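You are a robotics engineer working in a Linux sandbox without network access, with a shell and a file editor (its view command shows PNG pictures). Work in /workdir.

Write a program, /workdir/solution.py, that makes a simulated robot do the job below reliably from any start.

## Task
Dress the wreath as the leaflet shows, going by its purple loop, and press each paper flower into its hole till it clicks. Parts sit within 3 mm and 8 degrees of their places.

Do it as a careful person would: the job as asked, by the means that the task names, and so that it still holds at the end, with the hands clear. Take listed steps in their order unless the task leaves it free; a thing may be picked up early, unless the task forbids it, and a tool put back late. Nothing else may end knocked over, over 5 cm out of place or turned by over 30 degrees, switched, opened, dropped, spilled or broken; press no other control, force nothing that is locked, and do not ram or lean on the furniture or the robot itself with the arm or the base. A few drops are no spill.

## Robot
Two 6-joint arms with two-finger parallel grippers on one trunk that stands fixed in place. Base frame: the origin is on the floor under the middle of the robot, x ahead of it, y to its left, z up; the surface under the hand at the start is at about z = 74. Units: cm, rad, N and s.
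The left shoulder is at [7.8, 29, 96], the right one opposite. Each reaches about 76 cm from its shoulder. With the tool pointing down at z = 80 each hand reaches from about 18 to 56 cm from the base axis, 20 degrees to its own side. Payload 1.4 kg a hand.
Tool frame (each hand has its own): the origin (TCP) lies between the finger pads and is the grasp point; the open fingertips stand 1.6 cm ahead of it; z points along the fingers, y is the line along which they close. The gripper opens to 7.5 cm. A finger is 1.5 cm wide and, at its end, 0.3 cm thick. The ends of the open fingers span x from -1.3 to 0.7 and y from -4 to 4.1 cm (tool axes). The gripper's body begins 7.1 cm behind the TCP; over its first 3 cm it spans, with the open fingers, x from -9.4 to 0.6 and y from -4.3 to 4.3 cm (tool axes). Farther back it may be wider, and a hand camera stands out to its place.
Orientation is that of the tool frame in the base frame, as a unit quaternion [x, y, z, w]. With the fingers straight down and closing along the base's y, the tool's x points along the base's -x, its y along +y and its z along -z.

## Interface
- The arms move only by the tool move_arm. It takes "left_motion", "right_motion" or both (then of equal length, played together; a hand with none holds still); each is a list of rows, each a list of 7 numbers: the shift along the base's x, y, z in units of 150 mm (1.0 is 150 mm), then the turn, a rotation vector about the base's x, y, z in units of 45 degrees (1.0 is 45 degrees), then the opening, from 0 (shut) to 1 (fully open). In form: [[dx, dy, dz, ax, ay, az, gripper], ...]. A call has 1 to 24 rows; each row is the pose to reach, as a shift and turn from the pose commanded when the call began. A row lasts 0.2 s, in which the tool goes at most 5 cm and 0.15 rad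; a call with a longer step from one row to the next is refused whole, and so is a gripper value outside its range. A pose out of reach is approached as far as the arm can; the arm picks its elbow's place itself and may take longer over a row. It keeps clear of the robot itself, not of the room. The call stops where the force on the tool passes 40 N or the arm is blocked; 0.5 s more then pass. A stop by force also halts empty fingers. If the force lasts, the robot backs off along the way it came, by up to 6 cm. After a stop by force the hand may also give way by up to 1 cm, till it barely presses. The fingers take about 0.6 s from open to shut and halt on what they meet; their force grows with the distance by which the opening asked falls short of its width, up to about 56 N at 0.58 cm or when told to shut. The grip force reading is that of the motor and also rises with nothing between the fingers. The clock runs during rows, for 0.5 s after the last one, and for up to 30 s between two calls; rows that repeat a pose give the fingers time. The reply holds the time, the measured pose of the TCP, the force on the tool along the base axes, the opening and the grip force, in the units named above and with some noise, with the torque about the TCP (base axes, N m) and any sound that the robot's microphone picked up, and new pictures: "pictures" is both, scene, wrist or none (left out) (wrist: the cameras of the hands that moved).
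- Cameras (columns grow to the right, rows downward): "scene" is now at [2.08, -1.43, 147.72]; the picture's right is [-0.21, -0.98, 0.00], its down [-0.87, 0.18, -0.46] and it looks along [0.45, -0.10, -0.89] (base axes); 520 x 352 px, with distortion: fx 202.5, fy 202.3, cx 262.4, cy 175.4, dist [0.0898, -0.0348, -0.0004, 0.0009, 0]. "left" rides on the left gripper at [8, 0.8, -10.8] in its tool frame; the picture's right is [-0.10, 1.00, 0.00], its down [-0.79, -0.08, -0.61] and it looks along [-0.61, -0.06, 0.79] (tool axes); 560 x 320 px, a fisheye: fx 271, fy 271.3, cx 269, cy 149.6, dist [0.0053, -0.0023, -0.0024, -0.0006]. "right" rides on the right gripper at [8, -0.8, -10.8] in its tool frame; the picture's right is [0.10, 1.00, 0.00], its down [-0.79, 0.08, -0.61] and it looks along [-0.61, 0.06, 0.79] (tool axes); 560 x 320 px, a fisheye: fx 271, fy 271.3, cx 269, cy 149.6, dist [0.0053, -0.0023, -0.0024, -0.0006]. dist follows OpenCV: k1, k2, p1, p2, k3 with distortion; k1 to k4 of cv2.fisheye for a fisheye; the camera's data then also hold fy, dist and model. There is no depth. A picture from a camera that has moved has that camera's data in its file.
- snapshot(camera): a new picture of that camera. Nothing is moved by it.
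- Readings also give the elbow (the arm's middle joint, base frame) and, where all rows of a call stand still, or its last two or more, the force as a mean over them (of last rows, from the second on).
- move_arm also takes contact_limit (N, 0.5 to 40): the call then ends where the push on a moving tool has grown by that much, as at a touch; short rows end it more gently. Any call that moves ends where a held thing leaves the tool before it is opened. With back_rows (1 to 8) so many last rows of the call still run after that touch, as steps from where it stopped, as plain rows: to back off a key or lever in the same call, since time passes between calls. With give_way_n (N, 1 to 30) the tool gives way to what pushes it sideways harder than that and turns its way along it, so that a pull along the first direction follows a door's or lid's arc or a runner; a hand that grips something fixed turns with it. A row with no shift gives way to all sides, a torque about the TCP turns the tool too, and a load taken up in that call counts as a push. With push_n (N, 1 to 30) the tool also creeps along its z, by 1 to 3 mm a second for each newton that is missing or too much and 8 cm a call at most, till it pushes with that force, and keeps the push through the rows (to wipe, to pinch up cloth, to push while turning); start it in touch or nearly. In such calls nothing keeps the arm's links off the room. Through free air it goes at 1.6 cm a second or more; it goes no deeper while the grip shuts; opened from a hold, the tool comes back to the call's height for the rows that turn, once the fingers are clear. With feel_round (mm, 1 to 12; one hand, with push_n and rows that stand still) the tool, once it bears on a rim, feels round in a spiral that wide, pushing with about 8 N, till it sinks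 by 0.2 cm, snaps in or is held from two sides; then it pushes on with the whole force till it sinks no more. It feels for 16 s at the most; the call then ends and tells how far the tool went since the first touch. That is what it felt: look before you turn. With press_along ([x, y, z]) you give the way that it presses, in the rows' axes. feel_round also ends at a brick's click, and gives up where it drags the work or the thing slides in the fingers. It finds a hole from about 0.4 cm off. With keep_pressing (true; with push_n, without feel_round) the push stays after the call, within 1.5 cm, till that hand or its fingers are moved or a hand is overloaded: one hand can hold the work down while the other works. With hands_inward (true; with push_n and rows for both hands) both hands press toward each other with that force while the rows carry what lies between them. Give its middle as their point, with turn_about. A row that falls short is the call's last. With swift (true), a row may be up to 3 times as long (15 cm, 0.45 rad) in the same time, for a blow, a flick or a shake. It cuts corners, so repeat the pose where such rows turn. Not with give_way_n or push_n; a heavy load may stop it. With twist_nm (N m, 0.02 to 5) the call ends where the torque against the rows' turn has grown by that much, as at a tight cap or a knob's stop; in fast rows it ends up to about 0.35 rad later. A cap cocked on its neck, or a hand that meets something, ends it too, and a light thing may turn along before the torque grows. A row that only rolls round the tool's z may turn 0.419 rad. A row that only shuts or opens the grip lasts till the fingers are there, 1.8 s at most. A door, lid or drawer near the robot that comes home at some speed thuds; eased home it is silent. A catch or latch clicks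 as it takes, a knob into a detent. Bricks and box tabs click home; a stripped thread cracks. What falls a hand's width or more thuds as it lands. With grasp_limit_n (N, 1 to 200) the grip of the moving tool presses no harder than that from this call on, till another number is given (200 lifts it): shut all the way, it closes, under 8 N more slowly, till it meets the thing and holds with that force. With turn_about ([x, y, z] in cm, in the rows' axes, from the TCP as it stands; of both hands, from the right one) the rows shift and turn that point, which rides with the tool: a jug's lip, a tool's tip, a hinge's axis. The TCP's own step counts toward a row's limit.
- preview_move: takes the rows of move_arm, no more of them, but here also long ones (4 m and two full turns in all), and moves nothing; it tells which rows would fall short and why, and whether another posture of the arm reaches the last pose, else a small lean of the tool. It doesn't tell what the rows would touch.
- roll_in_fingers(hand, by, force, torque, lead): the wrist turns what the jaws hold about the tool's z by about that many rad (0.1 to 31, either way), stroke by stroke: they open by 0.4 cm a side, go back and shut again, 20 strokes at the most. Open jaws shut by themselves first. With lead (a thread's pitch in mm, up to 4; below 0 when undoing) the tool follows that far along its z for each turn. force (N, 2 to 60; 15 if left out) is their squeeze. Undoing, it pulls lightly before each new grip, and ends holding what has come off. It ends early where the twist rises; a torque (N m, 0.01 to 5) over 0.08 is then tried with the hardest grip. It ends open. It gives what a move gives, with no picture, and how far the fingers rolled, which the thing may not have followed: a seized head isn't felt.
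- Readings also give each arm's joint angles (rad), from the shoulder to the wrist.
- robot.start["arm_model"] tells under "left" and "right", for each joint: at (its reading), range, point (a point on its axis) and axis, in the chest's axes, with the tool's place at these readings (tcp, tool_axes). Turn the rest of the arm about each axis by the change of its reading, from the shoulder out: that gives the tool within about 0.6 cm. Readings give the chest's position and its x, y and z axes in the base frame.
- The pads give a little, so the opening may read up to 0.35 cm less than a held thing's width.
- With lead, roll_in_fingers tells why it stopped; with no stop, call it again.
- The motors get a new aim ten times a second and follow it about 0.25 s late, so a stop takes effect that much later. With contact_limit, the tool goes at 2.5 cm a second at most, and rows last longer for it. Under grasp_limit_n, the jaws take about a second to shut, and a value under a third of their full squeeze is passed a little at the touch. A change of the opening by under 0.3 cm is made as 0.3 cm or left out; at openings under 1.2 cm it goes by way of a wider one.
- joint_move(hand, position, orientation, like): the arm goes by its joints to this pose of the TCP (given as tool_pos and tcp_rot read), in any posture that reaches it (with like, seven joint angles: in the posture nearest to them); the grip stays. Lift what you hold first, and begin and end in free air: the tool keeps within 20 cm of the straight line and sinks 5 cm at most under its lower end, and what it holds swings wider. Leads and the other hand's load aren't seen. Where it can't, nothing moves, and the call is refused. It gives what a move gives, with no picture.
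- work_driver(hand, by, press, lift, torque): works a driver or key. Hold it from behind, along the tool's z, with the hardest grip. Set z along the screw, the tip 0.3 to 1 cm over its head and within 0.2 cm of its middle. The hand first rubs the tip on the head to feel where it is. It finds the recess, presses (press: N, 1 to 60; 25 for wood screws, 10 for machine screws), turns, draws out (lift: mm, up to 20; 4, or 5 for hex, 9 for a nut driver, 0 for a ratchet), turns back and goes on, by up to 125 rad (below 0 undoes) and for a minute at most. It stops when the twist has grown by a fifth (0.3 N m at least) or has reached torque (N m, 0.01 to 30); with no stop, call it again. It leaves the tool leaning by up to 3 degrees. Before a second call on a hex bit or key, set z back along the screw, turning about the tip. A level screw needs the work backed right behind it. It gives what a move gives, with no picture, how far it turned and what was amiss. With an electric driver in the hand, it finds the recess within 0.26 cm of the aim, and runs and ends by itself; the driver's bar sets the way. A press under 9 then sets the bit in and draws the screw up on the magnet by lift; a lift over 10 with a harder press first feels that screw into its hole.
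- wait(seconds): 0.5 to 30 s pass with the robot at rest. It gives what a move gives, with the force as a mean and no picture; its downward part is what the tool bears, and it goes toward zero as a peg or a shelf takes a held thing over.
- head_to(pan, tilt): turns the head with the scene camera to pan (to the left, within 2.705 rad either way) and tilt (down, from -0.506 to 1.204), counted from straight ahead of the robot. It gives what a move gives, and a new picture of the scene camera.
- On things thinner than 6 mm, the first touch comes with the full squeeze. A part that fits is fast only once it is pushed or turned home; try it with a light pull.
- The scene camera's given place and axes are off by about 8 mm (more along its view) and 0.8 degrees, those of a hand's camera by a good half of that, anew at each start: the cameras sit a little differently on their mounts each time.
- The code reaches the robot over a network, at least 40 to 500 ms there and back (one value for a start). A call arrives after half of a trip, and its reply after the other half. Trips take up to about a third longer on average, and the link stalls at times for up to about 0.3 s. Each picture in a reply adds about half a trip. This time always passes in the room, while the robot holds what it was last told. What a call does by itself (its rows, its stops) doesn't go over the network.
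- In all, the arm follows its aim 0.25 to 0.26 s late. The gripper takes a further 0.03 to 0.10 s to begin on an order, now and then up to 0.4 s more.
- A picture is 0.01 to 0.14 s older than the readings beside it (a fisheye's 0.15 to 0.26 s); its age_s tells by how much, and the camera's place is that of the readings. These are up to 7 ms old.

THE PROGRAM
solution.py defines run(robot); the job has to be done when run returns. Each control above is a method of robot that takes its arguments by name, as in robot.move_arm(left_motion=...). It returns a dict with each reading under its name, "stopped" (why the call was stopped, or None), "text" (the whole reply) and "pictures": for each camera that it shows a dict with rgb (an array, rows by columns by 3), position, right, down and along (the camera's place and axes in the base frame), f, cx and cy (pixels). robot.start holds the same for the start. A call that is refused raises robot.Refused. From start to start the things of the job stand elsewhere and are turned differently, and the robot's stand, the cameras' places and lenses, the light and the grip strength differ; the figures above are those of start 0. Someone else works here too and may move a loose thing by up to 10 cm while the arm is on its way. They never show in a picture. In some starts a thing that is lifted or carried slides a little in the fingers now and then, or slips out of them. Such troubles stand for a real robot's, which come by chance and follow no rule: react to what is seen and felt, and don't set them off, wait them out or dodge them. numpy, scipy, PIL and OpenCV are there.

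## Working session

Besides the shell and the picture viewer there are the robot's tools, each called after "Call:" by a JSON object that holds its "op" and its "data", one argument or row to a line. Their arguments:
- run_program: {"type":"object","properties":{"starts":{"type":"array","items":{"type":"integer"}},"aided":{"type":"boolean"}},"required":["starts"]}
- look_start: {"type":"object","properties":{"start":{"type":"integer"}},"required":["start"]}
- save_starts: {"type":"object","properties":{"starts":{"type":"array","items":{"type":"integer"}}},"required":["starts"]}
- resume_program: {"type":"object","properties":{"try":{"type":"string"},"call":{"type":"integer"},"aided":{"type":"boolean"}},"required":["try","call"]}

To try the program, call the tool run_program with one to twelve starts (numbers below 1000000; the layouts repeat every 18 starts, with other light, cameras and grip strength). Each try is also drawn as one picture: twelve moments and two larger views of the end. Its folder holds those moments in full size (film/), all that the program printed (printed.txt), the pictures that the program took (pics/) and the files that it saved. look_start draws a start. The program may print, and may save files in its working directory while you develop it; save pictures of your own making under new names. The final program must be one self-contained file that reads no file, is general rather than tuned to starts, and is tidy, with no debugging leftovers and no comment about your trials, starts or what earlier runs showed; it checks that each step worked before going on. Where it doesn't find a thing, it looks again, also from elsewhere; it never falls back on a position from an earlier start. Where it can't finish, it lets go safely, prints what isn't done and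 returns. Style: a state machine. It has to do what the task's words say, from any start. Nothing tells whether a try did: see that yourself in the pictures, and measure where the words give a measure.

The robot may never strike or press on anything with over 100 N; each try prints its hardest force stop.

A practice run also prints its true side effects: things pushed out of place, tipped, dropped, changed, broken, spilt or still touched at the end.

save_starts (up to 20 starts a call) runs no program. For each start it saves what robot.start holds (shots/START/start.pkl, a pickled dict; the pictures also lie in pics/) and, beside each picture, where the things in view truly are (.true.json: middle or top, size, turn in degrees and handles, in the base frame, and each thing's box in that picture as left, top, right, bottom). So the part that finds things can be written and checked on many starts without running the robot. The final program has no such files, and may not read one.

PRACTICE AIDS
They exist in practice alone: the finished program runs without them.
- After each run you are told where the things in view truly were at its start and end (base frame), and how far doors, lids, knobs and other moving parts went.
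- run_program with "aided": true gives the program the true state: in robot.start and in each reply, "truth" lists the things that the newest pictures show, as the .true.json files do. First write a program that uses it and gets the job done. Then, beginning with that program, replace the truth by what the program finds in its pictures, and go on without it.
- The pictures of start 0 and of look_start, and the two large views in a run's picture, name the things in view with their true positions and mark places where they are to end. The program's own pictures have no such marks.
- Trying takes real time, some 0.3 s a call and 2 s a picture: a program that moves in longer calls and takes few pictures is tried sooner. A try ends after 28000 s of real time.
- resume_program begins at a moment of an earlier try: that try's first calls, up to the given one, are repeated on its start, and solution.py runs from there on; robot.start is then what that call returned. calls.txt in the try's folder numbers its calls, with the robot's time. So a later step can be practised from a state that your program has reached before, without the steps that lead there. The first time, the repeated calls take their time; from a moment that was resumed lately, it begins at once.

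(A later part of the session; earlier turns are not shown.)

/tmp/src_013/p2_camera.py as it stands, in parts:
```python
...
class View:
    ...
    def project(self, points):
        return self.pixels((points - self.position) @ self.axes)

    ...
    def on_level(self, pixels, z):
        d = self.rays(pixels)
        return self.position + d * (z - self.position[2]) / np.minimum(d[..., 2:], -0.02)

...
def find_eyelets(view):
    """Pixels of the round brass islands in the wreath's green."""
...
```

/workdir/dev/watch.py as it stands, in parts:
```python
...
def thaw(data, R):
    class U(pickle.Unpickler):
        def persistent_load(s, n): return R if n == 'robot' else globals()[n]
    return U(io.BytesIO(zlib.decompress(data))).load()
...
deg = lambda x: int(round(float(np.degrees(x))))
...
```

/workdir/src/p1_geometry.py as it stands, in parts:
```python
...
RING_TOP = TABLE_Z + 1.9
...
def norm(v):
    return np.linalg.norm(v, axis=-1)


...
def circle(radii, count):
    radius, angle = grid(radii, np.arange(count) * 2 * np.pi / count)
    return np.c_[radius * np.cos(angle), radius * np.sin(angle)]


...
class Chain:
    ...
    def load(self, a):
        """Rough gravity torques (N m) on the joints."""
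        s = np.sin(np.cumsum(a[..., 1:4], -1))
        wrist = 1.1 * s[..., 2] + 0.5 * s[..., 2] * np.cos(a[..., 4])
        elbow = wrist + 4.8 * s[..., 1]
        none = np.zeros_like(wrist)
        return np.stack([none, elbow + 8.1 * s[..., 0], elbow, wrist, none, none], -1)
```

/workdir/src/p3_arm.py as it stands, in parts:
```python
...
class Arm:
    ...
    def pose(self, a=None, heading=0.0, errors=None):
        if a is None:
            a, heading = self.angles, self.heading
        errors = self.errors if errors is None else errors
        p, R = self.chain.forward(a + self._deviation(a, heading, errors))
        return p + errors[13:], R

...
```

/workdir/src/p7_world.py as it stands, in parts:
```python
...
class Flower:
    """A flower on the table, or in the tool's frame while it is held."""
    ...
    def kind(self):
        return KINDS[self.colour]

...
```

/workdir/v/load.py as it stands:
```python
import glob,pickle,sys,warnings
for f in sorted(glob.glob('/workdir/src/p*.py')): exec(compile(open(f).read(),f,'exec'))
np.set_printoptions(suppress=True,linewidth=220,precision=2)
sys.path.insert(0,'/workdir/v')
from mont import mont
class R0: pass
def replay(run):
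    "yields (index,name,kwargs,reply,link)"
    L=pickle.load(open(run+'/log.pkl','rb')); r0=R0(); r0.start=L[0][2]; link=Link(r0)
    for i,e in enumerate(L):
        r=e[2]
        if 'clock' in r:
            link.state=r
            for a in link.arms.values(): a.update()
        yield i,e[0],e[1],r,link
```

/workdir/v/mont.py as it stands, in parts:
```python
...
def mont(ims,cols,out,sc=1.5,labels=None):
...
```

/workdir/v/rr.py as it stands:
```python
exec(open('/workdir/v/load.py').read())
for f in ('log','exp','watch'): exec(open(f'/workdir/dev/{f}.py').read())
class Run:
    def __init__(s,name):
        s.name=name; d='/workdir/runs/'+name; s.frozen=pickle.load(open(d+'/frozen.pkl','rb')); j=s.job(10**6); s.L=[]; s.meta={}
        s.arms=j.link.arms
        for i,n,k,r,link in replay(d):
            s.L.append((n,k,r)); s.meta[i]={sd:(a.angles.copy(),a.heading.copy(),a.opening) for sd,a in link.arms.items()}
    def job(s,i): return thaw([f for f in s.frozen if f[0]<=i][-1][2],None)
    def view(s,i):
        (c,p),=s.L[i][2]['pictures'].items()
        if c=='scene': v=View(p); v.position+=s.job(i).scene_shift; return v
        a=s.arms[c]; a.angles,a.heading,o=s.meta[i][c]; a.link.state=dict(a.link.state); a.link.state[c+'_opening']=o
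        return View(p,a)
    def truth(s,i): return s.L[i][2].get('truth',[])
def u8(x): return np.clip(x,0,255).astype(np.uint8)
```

Call:
{"op": "run_program", "data": {
  "starts": [0,3,7,13,1,2,4,6],
  "aided": true
}}

```text
start 0: the program ran to its end; ended at 674 s after 325 calls; force stops 0; side effects: none; picture: runs/014_start0/film.png
truly, at the start (base frame, cm): leafy wreath ring middle [39.1, -11.9, 75.2], turned -88.0 degrees; peony head middle [55.8, 21.3, 76.5], turned 144.0 degrees; rose head middle [49.1, -53.8, 75.2], turned 94.0 degrees; chrysanthemum head middle [62.0, -38.4, 76.2], turned 137.0 degrees; hydrangea head middle [30.1, 27.7, 76.6], turned -4.0 degrees; rose head middle [23.9, -55.2, 75.2], turned -127.0 degrees; rose head middle [39.2, 27.6, 75.2], turned -9.0 degrees; peony head middle [48.7, -33.1, 76.5], turned -136.0 degrees; chrysanthemum head middle [20.1, 8.4, 76.2], turned -178.0 degrees; rose head middle [33.3, 19.7, 77.1], turned -90.0 degrees; hydrangea head middle [52.2, -47.0, 76.6], turned 178.0 degrees; rose head middle [19.3, -43.3, 75.2], turned -95.0 degrees; chrysanthemum head middle [56.0, 12.2, 76.2], turned -117.0 degrees; peony head middle [32.5, -55.5, 76.5], turned -72.0 degrees; rose head middle [22.4, 22.1, 76.2], turned 170.0 degrees; chrysanthemum head middle [42.6, 8.5, 76.2], turned 31.0 degrees
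truly, at the end (base frame, cm): leafy wreath ring middle [39.3, -12.1, 75.2], turned -88.0 degrees; peony head middle [55.8, 21.3, 76.5], turned 144.0 degrees; rose head middle [49.1, -53.8, 75.2], turned 94.0 degrees; chrysanthemum head middle [62.0, -38.4, 76.2], turned 137.0 degrees; hydrangea head middle [30.1, 27.7, 76.6], turned -4.0 degrees; rose head middle [41.4, -31.2, 75.2], turned 41.0 degrees; rose head middle [39.2, 27.6, 75.2], turned -9.0 degrees; peony head middle [48.7, -33.1, 76.5], turned -136.0 degrees; chrysanthemum head middle [49.0, -14.0, 76.7], turned 60.0 degrees; rose head middle [33.4, 19.8, 77.1], turned -92.0 degrees; hydrangea head middle [35.4, -22.6, 77.1], turned -177.0 degrees; rose head middle [19.3, -43.3, 75.2], turned -95.0 degrees; chrysanthemum head middle [56.0, 12.2, 76.2], turned -117.0 degrees; peony head middle [32.5, -55.5, 76.5], turned -72.0 degrees; rose head middle [39.9, -22.9, 76.8], turned -99.0 degrees; chrysanthemum head middle [42.6, 8.5, 76.2], turned 31.0 degrees
Not done: holes [2, 3, 6, 7, 8, 9, 10, 11, 12, 13, 14, 15], counted clockwise from the loop.

start 3: the program ran to its end; ended at 610 s after 285 calls; force stops 0; side effects: none; picture: runs/014_start3/film.png
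truly, at the start (base frame, cm): leafy wreath ring middle [43.5, 7.1, 75.2], turned -90.0 degrees; peony head middle [25.5, 29.3, 76.5], turned 165.0 degrees; rose head middle [27.4, -33.5, 75.2], turned 96.0 degrees; chrysanthemum head middle [51.0, -32.5, 76.2], turned -128.0 degrees; hydrangea head middle [40.2, 52.8, 76.6], turned -50.0 degrees; rose head middle [24.0, -20.7, 76.3], turned -177.0 degrees; rose head middle [34.1, 26.1, 75.2], turned -78.0 degrees; peony head middle [37.6, -12.2, 75.5], turned -60.0 degrees; chrysanthemum head middle [61.1, 28.1, 76.2], turned 28.0 degrees; rose head middle [38.0, 45.3, 75.2], turned 9.0 degrees; hydrangea head middle [40.1, -28.5, 75.6], turned 180.0 degrees; rose head middle [36.6, -38.4, 75.2], turned 99.0 degrees; chrysanthemum head middle [45.1, 48.6, 76.2], turned 116.0 degrees; peony head middle [61.6, -18.0, 76.5], turned 68.0 degrees; rose head middle [25.6, 40.1, 75.2], turned -119.0 degrees; chrysanthemum head middle [51.7, 23.6, 76.2], turned -29.0 degrees
truly, at the end (base frame, cm): leafy wreath ring middle [43.6, 7.1, 75.2], turned -90.0 degrees; peony head middle [39.2, 17.3, 77.0], turned -122.0 degrees; rose head middle [48.0, -2.3, 76.8], turned -163.0 degrees; chrysanthemum head middle [51.0, -32.5, 76.2], turned -128.0 degrees; hydrangea head middle [40.2, 52.8, 76.6], turned -50.0 degrees; rose head middle [24.0, -20.7, 76.3], turned -177.0 degrees; rose head middle [34.1, 26.1, 75.2], turned -78.0 degrees; peony head middle [37.6, -12.2, 75.5], turned -60.0 degrees; chrysanthemum head middle [61.1, 28.1, 76.2], turned 28.0 degrees; rose head middle [38.0, 45.3, 75.2], turned 9.0 degrees; hydrangea head middle [40.1, -28.5, 75.6], turned 180.0 degrees; rose head middle [36.6, -38.4, 75.2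], turned 99.0 degrees; chrysanthemum head middle [47.6, 47.5, 76.0], turned 113.0 degrees; peony head middle [61.6, -18.0, 76.5], turned 68.0 degrees; rose head middle [53.1, 9.3, 76.8], turned 177.0 degrees; chrysanthemum head middle [49.7, 26.3, 76.0], turned -40.0 degrees
Not done: holes [1, 2, 4, 5, 6, 7, 8, 9, 10, 12, 13, 14], counted clockwise from the loop.

start 7: the program ran to its end; ended at 604 s after 249 calls; force stops 1, the hardest at 40 N; side effects: none; picture: runs/014_start7/film.png
truly, at the start (base frame, cm): leafy wreath ring middle [47.6, -17.9, 75.2], turned -86.0 degrees; peony head middle [36.3, 26.0, 76.5], turned 107.0 degrees; rose head middle [56.4, -60.2, 75.2], turned -70.0 degrees; chrysanthemum head middle [40.6, -40.3, 77.0], turned 110.0 degrees; hydrangea head middle [66.8, 12.8, 76.6], turned -57.0 degrees; rose head middle [57.1, -39.5, 76.2], turned 52.0 degrees; rose head middle [47.0, 3.7, 76.2], turned -115.0 degrees; peony head middle [69.5, -46.6, 76.5], turned 5.0 degrees; chrysanthemum head middle [62.2, 3.4, 76.2], turned 116.0 degrees; rose head middle [28.8, 2.5, 75.2], turned -174.0 degrees; hydrangea head middle [40.2, -63.5, 76.6], turned -143.0 degrees; rose head middle [30.7, -46.2, 75.2], turned 118.0 degrees; chrysanthemum head middle [43.7, 20.8, 76.2], turned -179.0 degrees; peony head middle [68.8, -55.4, 76.5], turned 145.0 degrees; rose head middle [30.2, 14.7, 75.2], turned -120.0 degrees; chrysanthemum head middle [52.0, 25.8, 76.2], turned -15.0 degrees
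truly, at the end (base frame, cm): leafy wreath ring middle [47.6, -17.9, 75.2], turned -86.0 degrees; peony head middle [36.3, 26.0, 76.5], turned 107.0 degrees; rose head middle [56.4, -60.2, 75.2], turned -70.0 degrees; chrysanthemum head middle [39.9, -36.6, 76.0], turned -114.0 degrees; hydrangea head middle [66.8, 12.8, 76.6], turned -57.0 degrees; rose head middle [52.4, -38.2, 75.2], turned 37.0 degrees; rose head middle [47.0, 3.7, 76.2], turned -113.0 degrees; peony head middle [69.5, -46.6, 76.5], turned 5.0 degrees; chrysanthemum head middle [62.2, 3.4, 76.2], turned 116.0 degrees; rose head middle [48.5, -28.7, 76.8], turned -16.0 degrees; hydrangea head middle [40.2, -63.5, 76.6], turned -143.0 degrees; rose head middle [30.7, -46.2, 75.2], turned 118.0 degrees; chrysanthemum head middle [43.7, 20.8, 76.2], turned -179.0 degrees; peony head middle [68.8, -55.4, 76.5], turned 145.0 degrees; rose head middle [30.2, 14.7, 75.2], turned -120.0 degrees; chrysanthemum head middle [52.0, 25.8, 76.2], turned -15.0 degrees
Not done: holes [1, 2, 3, 5, 6, 7, 8, 9, 10, 11, 12, 13, 14, 15], counted clockwise from the loop.

start 13: the program ran to its end; ended at 623 s after 306 calls; force stops 0; side effects: none; picture: runs/014_start13/film.png
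truly, at the start (base frame, cm): leafy wreath ring middle [39.7, 7.2, 75.2], turned -90.0 degrees; peony head middle [44.6, 45.0, 76.5], turned 179.0 degrees; rose head middle [43.5, -34.8, 75.2], turned -105.0 degrees; chrysanthemum head middle [20.1, -18.1, 76.2], turned 67.0 degrees; hydrangea head middle [44.8, 34.8, 77.4], turned -99.0 degrees; rose head middle [17.9, -9.5, 75.2], turned -91.0 degrees; rose head middle [53.2, 35.6, 75.2], turned -166.0 degrees; peony head middle [30.4, -33.0, 76.5], turned 76.0 degrees; chrysanthemum head middle [24.8, 18.9, 76.1], turned 121.0 degrees; rose head middle [35.1, 45.7, 75.2], turned 159.0 degrees; hydrangea head middle [48.1, -25.7, 77.4], turned -90.0 degrees; rose head middle [32.0, -14.7, 76.2], turned 132.0 degrees; chrysanthemum head middle [37.5, 35.9, 77.0], turned -99.0 degrees; peony head middle [55.0, -15.8, 76.5], turned 40.0 degrees; rose head middle [22.0, 44.7, 75.2], turned -75.0 degrees; chrysanthemum head middle [62.6, 42.0, 76.2], turned 126.0 degrees
truly, at the end (base frame, cm): leafy wreath ring middle [39.7, 7.2, 75.2], turned -90.0 degrees; peony head middle [40.1, 10.2, 75.5], turned -56.0 degrees; rose head middle [43.5, -34.8, 75.2], turned -105.0 degrees; chrysanthemum head middle [20.1, -18.1, 76.2], turned 67.0 degrees; hydrangea head middle [44.9, 34.6, 77.4], turned -99.0 degrees; rose head middle [17.9, -9.5, 75.2], turned -91.0 degrees; rose head middle [53.2, 35.6, 75.2], turned -166.0 degrees; peony head middle [30.4, -33.0, 76.5], turned 76.0 degrees; chrysanthemum head middle [29.1, 27.3, 78.2], turned 168.0 degrees; rose head middle [35.1, 45.7, 75.2], turned 159.0 degrees; hydrangea head middle [48.1, -25.8, 77.4], turned -89.0 degrees; rose head middle [33.6, -14.1, 75.2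], turned 90.0 degrees; chrysanthemum head middle [39.9, 17.8, 76.8], turned -71.0 degrees; peony head middle [55.0, -15.8, 76.5], turned 40.0 degrees; rose head middle [49.3, 9.3, 76.8], turned 171.0 degrees; chrysanthemum head middle [62.6, 42.0, 76.2], turned 126.0 degrees
Not done: holes [1, 2, 3, 4, 5, 6, 7, 8, 9, 10, 11, 12, 13, 14], counted clockwise from the loop.

start 1: the program ran to its end; ended at 614 s after 315 calls; force stops 0; side effects: none; picture: runs/014_start1/film.png
truly, at the start (base frame, cm): leafy wreath ring middle [39.6, -2.4, 75.2], turned 88.0 degrees; peony head middle [23.0, 42.2, 76.5], turned -149.0 degrees; rose head middle [33.3, -30.7, 77.1], turned -90.0 degrees; chrysanthemum head middle [20.9, -23.0, 76.2], turned 24.0 degrees; hydrangea head middle [40.1, 43.5, 76.6], turned -96.0 degrees; rose head middle [34.8, -42.3, 75.2], turned -102.0 degrees; rose head middle [37.0, 17.6, 75.2], turned -164.0 degrees; peony head middle [61.7, -36.3, 76.5], turned 16.0 degrees; chrysanthemum head middle [46.3, 19.6, 76.2], turned -4.0 degrees; rose head middle [24.4, 20.5, 75.2], turned 72.0 degrees; hydrangea head middle [44.8, -41.3, 76.6], turned 22.0 degrees; rose head middle [24.7, -37.0, 75.2], turned 45.0 degrees; chrysanthemum head middle [63.1, 37.2, 76.2], turned 177.0 degrees; peony head middle [58.8, -25.9, 76.5], turned 136.0 degrees; rose head middle [33.8, 47.7, 75.2], turned 70.0 degrees; chrysanthemum head middle [55.8, 38.6, 76.2], turned 140.0 degrees
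truly, at the end (base frame, cm): leafy wreath ring middle [39.5, -2.1, 75.2], turned 90.0 degrees; peony head middle [23.0, 42.2, 76.5], turned -149.0 degrees; rose head middle [33.3, -30.7, 77.1], turned -90.0 degrees; chrysanthemum head middle [50.4, -6.5, 76.7], turned -54.0 degrees; hydrangea head middle [40.1, 43.5, 76.6], turned -96.0 degrees; rose head middle [34.8, -42.3, 75.2], turned -102.0 degrees; rose head middle [50.4, 2.3, 76.8], turned 165.0 degrees; peony head middle [61.7, -36.3, 76.5], turned 16.0 degrees; chrysanthemum head middle [46.0, 21.4, 75.4], turned 6.0 degrees; rose head middle [24.4, 20.5, 75.2], turned 72.0 degrees; hydrangea head middle [44.8, -41.3, 76.6], turned 22.0 degrees; rose head middle [24.7, -37.0, 75.2], turned 45.0 degrees; chrysanthemum head middle [63.1, 37.2, 76.2], turned 177.0 degrees; peony head middle [47.2, -17.9, 75.5], turned -93.0 degrees; rose head middle [33.8, 47.7, 75.2], turned 70.0 degrees; chrysanthemum head middle [55.8, 38.6, 76.2], turned 140.0 degrees
Not done: holes [1, 2, 3, 4, 5, 6, 8, 10, 11, 12, 13, 14, 15], counted clockwise from the loop.

start 2: the program ran to its end; ended at 603 s after 269 calls; force stops 0; side effects: none; picture: runs/014_start2/film.png
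truly, at the start (base frame, cm): leafy wreath ring middle [45.2, -2.9, 75.2], turned -94.0 degrees; peony head middle [30.9, 22.3, 77.3], turned -90.0 degrees; rose head middle [56.6, -33.6, 76.2], turned 16.0 degrees; chrysanthemum head middle [72.7, -38.3, 76.2], turned -4.0 degrees; hydrangea head middle [62.2, 18.9, 76.6], turned -176.0 degrees; rose head middle [37.2, -41.2, 76.3], turned -101.0 degrees; rose head middle [38.3, 22.3, 77.1], turned -90.0 degrees; peony head middle [24.3, -32.1, 76.5], turned 175.0 degrees; chrysanthemum head middle [33.9, 41.2, 76.2], turned -122.0 degrees; rose head middle [25.2, 21.8, 75.2], turned -25.0 degrees; hydrangea head middle [28.9, -44.1, 76.6], turned -86.0 degrees; rose head middle [36.1, -24.0, 75.2], turned 35.0 degrees; chrysanthemum head middle [65.5, 25.3, 76.2], turned -170.0 degrees; peony head middle [49.4, -43.7, 76.5], turned 33.0 degrees; rose head middle [55.3, 35.6, 75.2], turned -11.0 degrees; chrysanthemum head middle [53.0, 42.3, 76.2], turned 85.0 degrees
truly, at the end (base frame, cm): leafy wreath ring middle [45.3, -2.8, 75.2], turned -94.0 degrees; peony head middle [31.0, 22.3, 77.3], turned -83.0 degrees; rose head middle [56.6, -33.6, 76.2], turned 15.0 degrees; chrysanthemum head middle [36.5, -10.4, 76.7], turned -29.0 degrees; hydrangea head middle [53.4, 2.9, 77.1], turned 82.0 degrees; rose head middle [37.2, -41.2, 76.3], turned -101.0 degrees; rose head middle [50.3, 6.1, 76.8], turned -93.0 degrees; peony head middle [52.5, -9.8, 77.0], turned -74.0 degrees; chrysanthemum head middle [33.9, 41.2, 76.2], turned -122.0 degrees; rose head middle [41.8, 28.8, 77.4], turned -50.0 degrees; hydrangea head middle [28.9, -44.1, 76.6], turned -86.0 degrees; rose head middle [36.1, -24.0, 75.2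], turned 35.0 degrees; chrysanthemum head middle [65.5, 25.3, 76.2], turned -170.0 degrees; peony head middle [49.4, -43.7, 76.5], turned 33.0 degrees; rose head middle [55.3, 35.6, 75.2], turned -11.0 degrees; chrysanthemum head middle [53.0, 42.3, 76.2], turned 85.0 degrees
Not done: holes [1, 3, 4, 5, 7, 8, 9, 10, 11, 12, 15], counted clockwise from the loop.

start 4: the program ran to its end; ended at 657 s after 281 calls; force stops 0; side effects: wreath mum1 on the floor; picture: runs/014_start4/film.png
truly, at the start (base frame, cm): leafy wreath ring middle [43.8, -4.1, 75.2], turned 2.0 degrees; peony head middle [71.8, 22.8, 76.5], turned -41.0 degrees; rose head middle [39.2, -50.2, 75.2], turned -104.0 degrees; chrysanthemum head middle [67.8, -36.9, 76.2], turned 25.0 degrees; hydrangea head middle [58.1, 24.7, 77.4], turned -90.0 degrees; rose head middle [31.3, -41.7, 75.2], turned -4.0 degrees; rose head middle [36.4, 33.9, 75.2], turned 76.0 degrees; peony head middle [29.4, -28.6, 76.5], turned 140.0 degrees; chrysanthemum head middle [30.2, 20.6, 76.2], turned -91.0 degrees; rose head middle [43.3, 24.7, 77.1], turned -90.0 degrees; hydrangea head middle [61.3, -37.3, 76.6], turned -91.0 degrees; rose head middle [66.6, -26.5, 75.2], turned -21.0 degrees; chrysanthemum head middle [54.2, 35.6, 76.2], turned -12.0 degrees; peony head middle [50.2, -52.1, 76.5], turned -138.0 degrees; rose head middle [63.2, 2.4, 75.2], turned -94.0 degrees; chrysanthemum head middle [43.7, 34.1, 76.2], turned -19.0 degrees
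truly, at the end (base frame, cm): leafy wreath ring middle [43.7, -4.0, 75.2], turned 2.0 degrees; peony head middle [71.8, 22.8, 76.5], turned -41.0 degrees; rose head middle [39.2, -50.2, 75.2], turned -104.0 degrees; chrysanthemum head middle [74.4, -35.9, 76.2], turned 173.0 degrees; hydrangea head middle [58.1, 24.7, 77.4], turned -90.0 degrees; rose head middle [54.5, -3.5, 76.8], turned -137.0 degrees; rose head middle [52.9, 0.8, 76.8], turned 134.0 degrees; peony head middle [44.3, -15.8, 77.0], turned 79.0 degrees; rose head middle [43.3, 24.7, 77.1], turned -90.0 degrees; hydrangea head middle [52.5, -33.8, 77.8], turned 20.0 degrees; rose head middle [66.6, -26.5, 75.2], turned -21.0 degrees; chrysanthemum head middle [54.2, 35.6, 76.2], turned -12.0 degrees; peony head middle [50.2, -52.1, 76.5], turned -138.0 degrees; rose head middle [63.2, 2.4, 75.2], turned -94.0 degrees; chrysanthemum head middle [43.7, 34.1, 76.2], turned -19.0 degrees
Not done: holes [1, 2, 5, 6, 7, 9, 10, 11, 12, 13, 14, 15], counted clockwise from the loop.

start 6: the program ran to its end; ended at 651 s after 319 calls; force stops 0; side effects: none; picture: runs/014_start6/film.png
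truly, at the start (base frame, cm): leafy wreath ring middle [51.6, 1.9, 75.2], turned -88.0 degrees; peony head middle [29.7, 22.3, 76.5], turned 167.0 degrees; rose head middle [28.4, -24.8, 75.2], turned -162.0 degrees; chrysanthemum head middle [72.4, -38.6, 76.2], turned 82.0 degrees; hydrangea head middle [67.4, 34.6, 76.6], turned -114.0 degrees; rose head middle [29.8, -13.2, 75.2], turned -118.0 degrees; rose head middle [36.5, 33.3, 76.2], turned 133.0 degrees; peony head middle [59.3, -46.2, 76.5], turned -105.0 degrees; chrysanthemum head middle [62.9, 25.9, 76.2], turned 106.0 degrees; rose head middle [43.5, 41.7, 75.2], turned 16.0 degrees; hydrangea head middle [42.8, -47.7, 76.6], turned -57.0 degrees; rose head middle [50.6, -18.6, 75.2], turned 63.0 degrees; chrysanthemum head middle [30.4, 15.5, 76.2], turned 82.0 degrees; peony head middle [64.8, -19.5, 76.5], turned -2.0 degrees; rose head middle [29.2, 30.5, 75.2], turned -2.0 degrees; chrysanthemum head middle [50.7, 22.3, 77.0], turned -90.0 degrees
truly, at the end (base frame, cm): leafy wreath ring middle [50.7, 1.7, 75.2], turned -89.0 degrees; peony head middle [29.7, 22.3, 76.5], turned 167.0 degrees; rose head middle [57.2, -4.6, 77.1], turned 164.0 degrees; chrysanthemum head middle [72.4, -38.6, 76.2], turned 82.0 degrees; hydrangea head middle [67.4, 34.6, 76.6], turned -114.0 degrees; rose head middle [51.1, -9.1, 76.8], turned -158.0 degrees; rose head middle [36.6, 33.4, 76.2], turned 128.0 degrees; peony head middle [59.3, -46.2, 76.5], turned -105.0 degrees; chrysanthemum head middle [62.9, 25.9, 76.2], turned 106.0 degrees; rose head middle [42.3, 9.5, 76.8], turned 131.0 degrees; hydrangea head middle [42.8, -47.7, 76.6], turned -57.0 degrees; rose head middle [50.6, -18.6, 75.2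], turned 63.0 degrees; chrysanthemum head middle [50.6, 12.4, 76.7], turned 152.0 degrees; peony head middle [64.8, -19.5, 76.5], turned -2.0 degrees; rose head middle [60.2, 3.5, 77.1], turned -176.0 degrees; chrysanthemum head middle [50.7, 22.3, 77.0], turned -90.0 degrees
Not done: holes [1, 2, 3, 5, 6, 7, 8, 9, 11, 13, 14, 15], counted clockwise from the loop.
```

```bash
cd /workdir; for s in 0 3 7 13; do echo "== $s"; grep -E "THREAD|contact|pressed|!!|  peg|BAD|land|Trace" runs/014_start$s/notes.txt | sed -E 's/waist \[[^]]*\] //; s/ tip \[[^]]*\]//; s/ +/ /g; s/THREAD clock [0-9.]+ ([a-z]+ [a-z]+).*tries/THREAD \1/; s/ cpu.*//' | cut -c1-150; done
```

```text
== 0
64: !! move_arm ["right hand out of reach, approached as far as the arm can: row 6 (row 6: the arm would meet the robot's body; short by 0.3 cm and 0.
83: THREAD right red 0.25 hole 3
85: peg [-0.5 0.5 0. -0.5] 0.72 slant 34 skew 3 tilt 1 ] t1
93: contact out spot [-0.75 0.02] believed [-0.15 -0.04 -0.36] true z -0.05 ] t1
96: peg [ 0.3 -0.5 0.5 -2.5] 0.76 slant 32 skew 3 tilt 2 ] t1
102: contact out spot [-0.65 0.01] believed [ 0. -0.05 -0.49] true z -0.45 ] t3
105: peg [ 0.3 -0.8 0. -2.5] 0.76 slant 31 skew 3 tilt 2 ] t2
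109: contact out spot [0.58 0. ] believed [ 0.28 -0.08 0.18] true z -0.05 ] t5
112: peg [-0. -0.8 -0.5 0.5] 0.75 slant 33 skew 3 tilt 2 ] t6
115: contact out spot [-0.87 0.01] believed [-0.11 0.01 -0.67] true z -0.75 ] t8
118: peg [ 0. -1. 0. -1.5] 0.79 slant 33 skew 3 tilt 0 ] t5
121: contact out spot [ 1.09 -0.04] believed [ 0.6 -0.06 0.26] true z -0.05 ] t8
124: peg [ 0.2 -1.2 0.5 0. ] 0.76 slant 35 skew 3 tilt 2 ] t7
130: contact out spot [-0.51 -0. ] believed [ 0. -0.04 -0.39] true z -0.35 t10
133: peg [ 0. -1. 0. -1.] 0.79 slant 35 skew 3 tilt 1 ] t6
139: contact out spot [ 0.93 -0. ] believed [ 0.51 -0.03 0.24] true z -0.05 ] t8
161: peg [ 1. -1. 1. -1.5] 0.42 None None ] t2
161: THREAD right yellow 0.25 hole 0
163: peg [ 1. -1.8 1. -2. ] 0.66 slant 44 skew 6 tilt 1 ] t2
170: contact out spot [-0.74 -0.02] believed [-0.07 0.04 -0.32] true z -0.0 ] t2
173: peg [ 0.4 0. 1. -2.5] 0.66 slant 39 skew 6 tilt 4 ] t3
176: contact IN spot [-1.33 0.02] believed [-0.06 0.04 -0.59] true z -0.5 ] t1
179: pressed 21.0 lever [-10.1 -4.9 0.5] o 3.7 true z -1.1 ] t1
181: pressed 26.0 lever [-10.1 -4.8 0.5] o 3.7 true z -1.1 ] t1
183: pressed 31.0 lever [-10.1 -4.7 0.4] o 3.7 true z -1.1 ] t2
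185: contact IN spot [-2.69 0.05] believed [-0.07 -0.22 -1.11] true z -1.1 ] t2
188: !! move_arm ['heard: snap']
189: pressed 21.0 lever [-10.2 -4.7 0.4] o 3.66 true z -1.4 ] t1
206: peg [ 3.5 -0.8 1.5 -1. ] 0.34 None None ] t8
208: THREAD right blue 0.25 hole 4
210: peg [0.4 1. 0.5 0. ] 0.81 slant 34 skew -6 tilt 2 ] t2
219: contact IN spot [-1.25 0.04] believed [-0.08 0.02 -0.63] true z -0.7 ] t4
221: !! move_arm ['heard: snap']
222: pressed 21.0 lever [-8.6 -2.8 -0.1] o 4.41 true z -1.4 ] t3
256: peg [2.2 2.2 1.5 3.5] 0.45 None None t100
275: THREAD right red 0.25 hole 3
277: peg [-0.8 0.7 -0.5 0. ] 0.75 slant 32 skew 1 tilt 1 ] t0
281: contact out spot [-0.36 -0.03] believed [-0.04 -0.09 -0.26] true z -0.05 ] t5
283: contact out spot [-0.07 -0.12] believed [ 0.4 -0.3 -0.38] true z -0.05 ] t8
286: peg [ 1.8 -4.7 1. -2.5] 0.76 slant 37 skew 0 tilt 6 ] t9
288: peg [ 0.3 -0.3 0.5 0. ] 0.72 slant 38 skew 0 tilt 1 ] t4
295: contact out spot [-0.61 0.01] believed [-0.01 0.01 -0.38] true z -0.35 ] t6
298: peg [ 0.4 -0.8 0.5 -2. ] 0.76 slant 37 skew 0 tilt 1 ] t3
301: contact out spot [ 0.8 -0.31] believed [ 0.57 -0.29 -0.01] true z -0.05 t12
304: peg [ 0.9 -2.3 1. 1.5] 0.75 slant 43 skew 0 tilt 6 t13
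306: peg [0.3 0. 0. 0.5] 0.73 slant 44 skew 0 tilt 1 ] t7
315: land 7 [-4.2 -0.3]
317: contact IN spot [-1.28 0.02] believed [-0.03 0.07 -0.6 ] true z -0.65 ] t9
319: !! move_arm ['heard: snap']
320: pressed 21.0 lever [-9.3 -3. 0.1] o 3.52 true z -1.45 ] t2
== 3
57: THREAD left pink 0.25 hole 10
59: peg [-0.3 1.2 0. 0.5] 0.65 slant 35 skew -10 tilt 1 ] t2
64: contact out spot [-0.58 -0.06] believed [ 0.06 0.03 -0.37] true z -0.3 ] t4
67: peg [-0.1 -0.8 0.5 -2. ] 0.65 slant 33 skew -9 tilt 2 ] t2
73: contact out spot [0.92 0.02] believed [0.75 0.07 0.05] true z -0.1 t11
76: peg [-0.5 -3.5 -0.5 -0.5] 0.73 slant 40 skew -9 tilt 6 t12
78: peg [-0.5 0.2 0. 0.5] 0.69 slant 40 skew -8 tilt 1 ] t6
81: contact IN spot [-1.48 0.02] believed [-0.21 -0.03 -0.63] true z -0.8 ] t8
84: pressed 21.0 lever [-11. 1.8 -0.7] o 4.62 true z -1.3 ] t1
85: !! move_arm ["left hand out of reach, approached as far as the arm can: row 3 (row 3: the arm would meet the robot's body; short by 0.4 cm and 0.0
87: pressed 26.0 lever [-11.1 1.7 -0.7] o 4.62 true z -1.3 ] t0
88: !! move_arm ["left hand out of reach, approached as far as the arm can: row 4 (row 4: the arm would meet the robot's body; short by 2.5 cm and 0.0
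89: !! joint_move ['heard: snap']
90: pressed 31.0 lever [-11. 1.7 -0.6] o 4.62 true z -1.4 ] t0
118: peg [-2.9 1.8 0.5 -1. ] 0.43 None None t63
120: THREAD left red 1.5 hole 14
122: peg [-1. -1.2 -1. -1. ] 0.58 slant 31 skew 2 tilt 2 ] t3
124: contact out spot [-0.59 -0.03] believed [-0.14 -0.08 -0.38] true z -0.05 ] t4
127: peg [ 0.6 -0.3 0. -1.5] 0.55 slant 29 skew 1 tilt 1 ] t2
133: contact out spot [0.06 0. ] believed [ 0.04 0.04 -0.17] true z -0.15 ] t3
135: contact out spot [-0.17 0.07] believed [-0. 0.09 -0.3 ] true z -0.25 ] t3
138: peg [-0.3 -0.8 -0.5 -0.5] 0.58 slant 30 skew 1 tilt 1 ] t3
145: land 7 [ 7.2 -1.3]
151: contact out spot [-0.37 -0.04] believed [ 0.04 0.04 -0.33] true z -0.25 ] t5
153: contact IN spot [-1.06 0.03] believed [ 0.1 -0.01 -0.83] true z -0.85 ] t5
155: !! move_arm ['heard: snap']
156: pressed 21.0 lever [-6.7 -0.3 0.1] o 3.63 true z -1.45 ] t2
174: THREAD right white 0.25 hole 2
176: peg [-0.6 0.2 0.5 -1. ] 0.83 slant 30 skew 1 tilt 2 ] t1
178: contact out spot [-0.44 -0.09] believed [ 0.1 -0.1 -0.41] true z -0.25 ] t2
180: contact out spot [-0.94 -0.05] believed [ 0.2 -0.04 -0.8 ] true z -0.65 ] t1
183: peg [ 0.2 -0.7 0. -1.5] 0.8 slant 30 skew 0 tilt 1 ] t1
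187: contact out spot [0.54 0.01] believed [0.18 0.09 0.15] true z -0.05 ] t2
190: peg [0. 0.5 0. 0.5] 0.8 slant 30 skew 0 tilt 0 ] t2
197: contact out spot [-0.87 0. ] believed [-0.04 0.03 -0.7 ] true z -0.65 ] t4
200: peg [-0. -0.5 0. -1. ] 0.8 slant 29 skew 0 tilt 1 ] t2
207: contact out spot [ 0.42 -0.01] believed [ 0.17 -0.06 0.25] true z -0.05 ] t4
210: peg [-0. 0.2 0. 0. ] 0.8 slant 29 skew 0 tilt 0 ] t3
213: contact out spot [-0.37 -0.01] believed [-0.2 0.01 -0.3 ] true z -0.35 ] t4
215: contact IN spot [-1.14 -0.01] believed [-0.26 0.01 -0.82] true z -0.95 ] t4
217: !! move_arm ['heard: snap']
218: pressed 21.0 lever [-6.5 -0. 0. ] o 3.59 true z -1.45 ] t0
== 7
56: peg [-1.3 -2.1 -2. -1.5] 0.31 None None t64
58: THREAD right red 0.25 hole 3
60: peg [ 1.3 3.7 -0.5 0.5] 0.75 slant 40 skew 12 tilt 8 t10
62: peg [ 0.1 0.2 -0.5 -0.5] 0.72 slant 39 skew 12 tilt 2 ] t2
69: contact out spot [-0.64 0.07] believed [-0.11 -0.06 -0.34] true z -0.05 ] t1
72: peg [-0.3 -0.8 -0.5 -2. ] 0.77 slant 38 skew 12 tilt 2 ] t2
79: contact out spot [-0.64 0.07] believed [ 0.12 -0.04 -0.41] true z -0.35 ] t2
82: peg [-0.3 -0.8 -0.5 -2.5] 0.76 slant 36 skew 12 tilt 2 ] t1
91: contact out spot [-0.02 0. ] believed [ 0.29 -0.08 -0.02] true z -0.85 ] t8
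93: contact out spot [-1.19 0.01] believed [-0.06 -0.06 -0.77] true z -0.95 ] t8
96: peg [-0.4 -4.2 0. -3. ] 0.74 slant 40 skew 12 tilt 4 ] t8
99: contact out spot [ 0.72 -0.07] believed [ 0.33 -0.14 0.23] true z -0.05 ] t9
102: peg [0.6 0.7 0. 1.5] 0.75 slant 41 skew 11 tilt 1 ] t6
108: land 6 [-1.9 1.1]
110: contact out spot [-1.17 0.03] believed [-0.22 -0.05 -0.62] true z -0.65 ] t7
113: peg [-0.4 -0.7 0. -1.5] 0.76 slant 40 skew 12 tilt 1 ] t5
116: contact out spot [1.02 0.04] believed [ 0.4 -0.03 0.15] true z -0.05 ] t8
121: !! move_arm stopped in row 1 (right hand): the force on the tool passed its limit at 40 N (the readings are from after the stop); the commanded p
208: THREAD right red 0.75 hole 3
210: peg [ 1. 1. 0.5 -0.5] 0.71 slant 33 skew 1 tilt 2 ] t2
213: contact out spot [-0.64 0.02] believed [-0.12 -0. -0.36] true z -0.05 ] t3
216: peg [ 0.7 -0.5 0. -1.5] 0.69 slant 32 skew 0 tilt 1 ] t0
220: contact out spot [-0.5 0.07] believed [ 0.05 -0.02 -0.4 ] true z -0.35 ] t2
222: contact IN spot [-1.26 0.06] believed [ 0.09 -0.05 -0.94] true z -0.95 ] t2
224: !! move_arm ['heard: snap']
225: pressed 21.0 lever [-6.5 -2.4 0.2] o 3.55 true z -1.45 ] t2
== 13
94: THREAD left red 0.25 hole 14
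96: peg [-0.2 -0.4 -1. 0. ] 0.79 slant 33 skew -6 tilt 1 ] t2
100: contact out spot [-0.52 0.03] believed [-0.04 0.03 -0.28] true z -0.05 ] t2
103: peg [-0.6 -0.9 1. -2. ] 0.81 slant 32 skew -5 tilt 2 ] t2
108: contact IN spot [-0.96 -0.04] believed [-0.18 -0.06 -0.59] true z -0.65 ] t2
110: !! move_arm ['heard: snap']
111: pressed 21.0 lever [-8.1 1.7 -0.6] o 3.58 true z -1.45 ] t2
129: THREAD left yellow 0.25 hole 11
131: peg [ 1. 0.7 -0.5 0. ] 0.7 slant 34 skew -3 tilt 2 ] t3
137: contact out spot [-0.77 -0.07] believed [-0.18 0. -0.4 ] true z -0.0 ] t3
140: peg [-0.5 -1.3 -0.5 -2.5] 0.7 slant 33 skew -2 tilt 1 ] t4
145: contact out spot [-0.69 -0. ] believed [ 0.12 -0.03 -0.45] true z -0.4 ] t3
148: peg [-0.5 -1. 1.5 -3. ] 0.78 slant 31 skew 0 tilt 3 ] t3
153: contact out spot [ 0.34 -0.03] believed [0.19 0.04 0.07] true z -0.0 ] t3
156: peg [ 0. 0.2 -0.5 0. ] 0.8 slant 30 skew -1 tilt 1 ] t1
163: contact out spot [-0.46 0.03] believed [-0.09 0.02 -0.27] true z -0.3 ] t3
165: contact IN spot [-1.49 0.06] believed [-0.18 0.07 -0.84] true z -1.0 ] t4
168: pressed 21.0 lever [-7. 0. -0.] o 3.67 true z -1.3 ] t3
170: pressed 26.0 lever [-6.9 0. -0. ] o 3.67 true z -1.3 ] t3
172: pressed 31.0 lever [-7. -0. 0.] o 3.67 true z -1.3 ] t3
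174: contact IN spot [-1.95 0.02] believed [-0.21 -0.04 -1.15] true z -1.3 ] t3
178: pressed 21.0 lever [-7.1 0. 0. ] o 3.67 true z -1.3 ] t0
180: pressed 26.0 lever [-7. -0. 0.] o 3.67 true z -1.3 ] t0
182: pressed 31.0 lever [-7. -0. 0.] o 3.67 true z -1.3 ] t0
184: contact IN spot [-2.15 -0.5 ] believed [-0.14 -0.04 -1.13] true z -1.3 ] t0
188: pressed 21.0 lever [-7. -0. 0.] o 3.67 true z -1.3 ] t0
190: pressed 26.0 lever [-7.1 0. 0. ] o 3.67 true z -1.3 ] t0
192: pressed 31.0 lever [-7.1 -0. 0. ] o 3.67 true z -1.3 ] t0
194: contact IN spot [-2.1 -0.49] believed [-0.08 -0.03 -1.13] true z -1.3 ] t0
230: THREAD left pink 0.25 hole 10
232: peg [0.9 0.7 0. 0. ] 0.8 slant 30 skew -16 tilt 2 ] t1
238: contact out spot [-0.44 0.03] believed [-0.06 0. -0.26] true z 0.0 ] t2
240: contact out spot [-0.74 0.07] believed [ 0.28 0.02 -0.7 ] true z -0.5 ] t2
243: peg [ 0.1 -1. 1. -1.5] 0.82 slant 30 skew -15 tilt 1 ] t2
245: contact out spot [-1.08 0.01] believed [-0.08 0. -0.68] true z -0.8 ] t4
248: peg [-0. -1. 1. -2.] 0.82 slant 29 skew -14 tilt 1 ] t2
254: contact out spot [ 1.16 -0.09] believed [ 0.63 -0.02 0.2 ] true z -0.1 ] t8
257: peg [ 0.8 -2.4 0. 0. ] 0.83 slant 33 skew -15 tilt 5 ] t7
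259: peg [0.1 0. 1. 0.5] 0.8 slant 34 skew -15 tilt 1 ] t4
266: contact out spot [-0.87 0.02] believed [-0.11 -0.06 -0.53] true z -0.5 ] t5
269: peg [-0.1 -1.3 0. -1.5] 0.82 slant 34 skew -15 tilt 0 ] t2
273: contact out spot [ 0.99 -0.04] believed [0.51 0.06 0.14] true z -0.1 ] t8
276: peg [ 0.8 -1.4 0. 1. ] 0.81 slant 39 skew -16 tilt 5 ] t8
283: contact out spot [-0.84 -0.03] believed [ 0.02 0.02 -0.51] true z -0.5 ] t9
```

```bash
cd /workdir; cat >> v/rr.py <<'E'
def views(r):
    V=pickle.load(open(f'/workdir/runs/{r.name}/views.pkl','rb'))
    return [(i,n,*[Flower(**x) if isinstance(x,dict) else x for x in a]) for i,n,*a in V]
def nearest(r,i,p,name='head'):
    T=[t for t in r.truth(i) if name in t['name']]
    return min(T,key=lambda t:norm(np.array(t['centre'])-p)) if T else None
E
cat > v/d1.py <<'E'
exec(open('/workdir/v/rr.py').read())
for s in (0,3,7,13,1,2,4,6):
    r=Run(f'014_start{s}'); V={i:a for i,n,*a in views(r) if n=='peg'}; pics=[i for i,e in enumerate(r.L) if e[0]=='snapshot' and e[1]['camera']!='scene']
    for n,(i,st,d) in enumerate(r.frozen[:-1]):
        if st!='thread' or r.frozen[n-2][1]!='carry' or r.frozen[n-3][1]!='take': continue
        out=''; jc=thaw(r.frozen[n-2][2],None); f=jc.flower; it=[k for k in pics if k>r.frozen[n-3][0]][0]
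        def dz(f,k,p=np.zeros(3),M=np.eye(3)):
            c=p+M@f.waist; t=nearest(r,k,c); return t['centre'][2]-(c+M@f.axis*(t['size'][2]/2-f.kind.waist))[2]
        out+=f'{s:2} {i:3} {f.colour:6} {jc.arm.side[0]} t{deg(np.arccos(f.axis[2])):3} take dz {dz(f,it):5.2f} grasp {jc.hold.waist[[0,2]]}'
        for k in [k for k in pics if k>it][:3]:
            v=r.view(k); h=V[k][1] or V[k][0]; out+=f' | {h.waist[[0,2]]} {dz(h,k,*v.arm.pose()):5.2f}'
        E=v.on_level(find_eyelets(v),RING_TOP); E=E[norm(E-v.position)<24]; D=norm(E[:,None]-E); D=D[(D>3.8)&(D<5.2)]
        if len(D): out+=f' camz {(4.491/D.mean()-1)*(v.position[2]-RING_TOP):5.2f}'
        print(out)
E
python3 v/d1.py
```

```text
 0  83 red    r t 63 take dz  0.00 grasp [0.16 1.39] | [0.43 1.5 ]  0.10 | [0.44 1.47]  0.39 | [0.47 1.48]  0.37
 0 161 yellow r t  0 take dz -0.18 grasp [-0.33  1.03] | [-0.58  0.84] -0.25 | [-0.67  0.85]  0.20 | [-0.59  0.89]  0.25 camz  0.03
 0 208 blue   r t  0 take dz  0.03 grasp [-0.04  0.62] | [-0.29  0.6 ] -0.07 | [-0.34  0.7 ]  0.06 | [-0.33  0.7 ] -0.06 camz -0.06
 0 275 red    r t 63 take dz  0.11 grasp [0.16 0.51] | [0.17 0.51]  0.10 | [0.17 0.5 ]  0.24 | [0.18 0.51]  0.21 camz  0.05
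 3  57 pink   l t  0 take dz -0.03 grasp [-0.2  0.7] | [-0.29  0.7 ]  0.03 | [-0.33  0.75]  0.18 | [-0.34  0.75]  0.04 camz  0.05
 3 120 red    l t 63 take dz  0.06 grasp [-0.31  1.04] | [-0.42  0.96]  0.08 | [-0.41  0.98]  0.33 | [-0.38  0.99]  0.29 camz  0.19
 3 174 white  r t 63 take dz -0.07 grasp [0.12 0.64] | [0.12 0.65] -0.04 | [0.12 0.58]  0.08 | [0.17 0.6 ]  0.09
 7  58 red    r t 63 take dz -0.02 grasp [-0.06  0.99] | [-0.25  0.88] -0.00 | [-0.21  0.91]  0.34 | [-0.23  0.9 ]  0.16 camz  0.00
 7 208 red    r t 63 take dz  0.26 grasp [0.04 0.63] | [0.07 0.64]  0.26 | [0.09 0.61]  0.31 | [0.11 0.63]  0.27 camz  0.04
13  94 red    l t 63 take dz  0.12 grasp [0.04 0.68] | [0.1  0.74]  0.04 | [0.09 0.76]  0.27 | [0.09 0.76]  0.32 camz  0.41
13 129 yellow l t  0 take dz  0.50 grasp [-0.15  0.6 ] | [-0.27  0.53]  0.32 | [-0.28  0.55]  0.48 | [-0.28  0.55]  0.34 camz  0.44
13 230 pink   l t 56 take dz  0.28 grasp [0.19 0.83] | [0.19 0.84]  0.64 | [0.23 0.85]  0.23 | [0.24 0.86]  0.21 camz  0.03
 1  58 yellow r t  0 take dz -0.03 grasp [-0.14  0.73] | [-0.35  0.69]  0.01 | [-0.42  0.7 ]  0.10 | [-0.3   0.77]  0.12 camz  0.08
 1 130 white  l t 63 take dz -0.03 grasp [0.14 0.57] | [0.08 0.57]  0.21 | [0.17 0.5 ]  0.20 | [0.2  0.52]  0.23 camz  0.24
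 1 188 pink   r t  0 take dz -0.02 grasp [-0.06  0.72] | [0.   0.82]  0.03 | [-0.04  0.9 ]  0.10 | [-0.01  0.91]  0.22
 2  83 pink   r t  0 take dz -0.08 grasp [-0.04  0.59] | [-0.02  0.6 ]  0.01 | [-0.04  0.68]  0.21 | [-0.05  0.68]  0.29 camz  0.12
 2 157 white  l t  0 take dz  0.41 grasp [-0.07  0.57] | [0.11 0.5 ]  0.36 | [0.16 0.36]  0.36 | [0.19 0.38]  0.40 camz  0.28
 2 212 blue   l t  0 take dz  0.05 grasp [0.21 0.77] | [0.17 0.86]  0.07 | [0.2  0.92]  0.20 | [0.24 0.94]  0.07
 2 247 yellow r t  0 take dz  0.10 grasp [0.07 1.46] | [-0.35  1.34] -0.10 | [-0.39  1.39] -0.01 | [-0.36  1.41] -0.04 camz -0.12
 4  74 red    r t 63 take dz  0.11 grasp [0.19 0.57] | [0.16 0.53]  0.16 | [0.13 0.5 ]  0.35 | [0.14 0.51]  0.30 camz  0.18
 4 109 white  l t 63 take dz  0.04 grasp [0.14 0.59] | [0.15 0.6 ]  0.05 | [0.19 0.45]  0.24 | [0.22 0.46]  0.19
 4 167 pink   r t  0 take dz -0.05 grasp [-0.18  0.61] | [-0.23  0.5 ]  0.05 | [-0.24  0.52]  0.22 | [-0.24  0.52]  0.11 camz -0.01
 6  74 red    l t 63 take dz  0.11 grasp [0.18 0.62] | [0.06 0.53]  0.36 | [0.07 0.53]  0.54 | [0.08 0.53]  0.57 camz  0.38
 6 155 red    l t 63 take dz  0.12 grasp [0.13 0.78] | [0.35 0.9 ]  0.10 | [0.37 0.85]  0.15 | [0.41 0.87]  0.20 camz  0.10
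 6 183 yellow l t  0 take dz -0.05 grasp [-0.12  0.57] | [-0.21  0.56] -0.08 | [-0.25  0.63]  0.33 | [-0.23  0.65]  0.34 camz  0.16
 6 239 red    r t 63 take dz  0.04 grasp [-0.38  0.73] | [-0.27  0.79]  0.14 | [-0.21  0.82]  0.49 | [-0.17  0.84]  0.45 camz  0.27
 6 286 white  r t 63 take dz -0.11 grasp [-0.45  0.66] | [-0.49  0.64] -0.14 | [-0.48  0.56]  0.29 | [-0.46  0.58]  0.19 camz  0.04
```

```bash
cd /workdir; cat > v/c1.py <<'E'
exec(open('/workdir/v/rr.py').read())
def contacts(run,starts):
    out=[]
    for s in starts:
        r=Run(f'{run}_start{s}'); last=None
        for i,n,a,b in views(r):
            if n=='peg': last=i
            else:
                v=r.view(i); t=nearest(r,i,v.arm.pose()[0]); z=t['centre'][2]-t['size'][2]/2*np.cos(np.radians(t['tilt']))-RING_TOP
                out.append(dict(s=s,i=i,view=v,before=r.view(last),hold=a,hole=b,z=z,tilt=t['tilt'],pose=r.view(i).arm.pose()))
    return out
if __name__=='__main__':
    C=contacts('014',(0,3,7,13,1,2,4,6)); print(len(C))
    C.sort(key=lambda c:-c['z']); ims=[];lab=[]
    sel=[c for c in C if c['z']>-.15][::4]+[c for c in C if -1.05<c['z']<=-.15][::2]
    for c in sel:
        p,M=c['pose']; q=c['view'].project(p+M@c['hold'].tip); x,y=q.round().astype(int)
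        im=cv2.resize(u8(c['view'].rgb[y-10:y+26,x-18:x+18,::-1]),None,fx=4,fy=4,interpolation=cv2.INTER_CUBIC)
        cv2.circle(im,tuple(((q-[x-18,y-10])*4+1.5).round().astype(int).tolist()),1,(255,0,0),-1)
        ims.append(im); lab.append(f"{c['s']}/{c['i']} {c['z']:.2f}")
    mont(ims,10,'/workdir/v/a.png',1,lab)
E
python3 v/c1.py
```

```text
111
```

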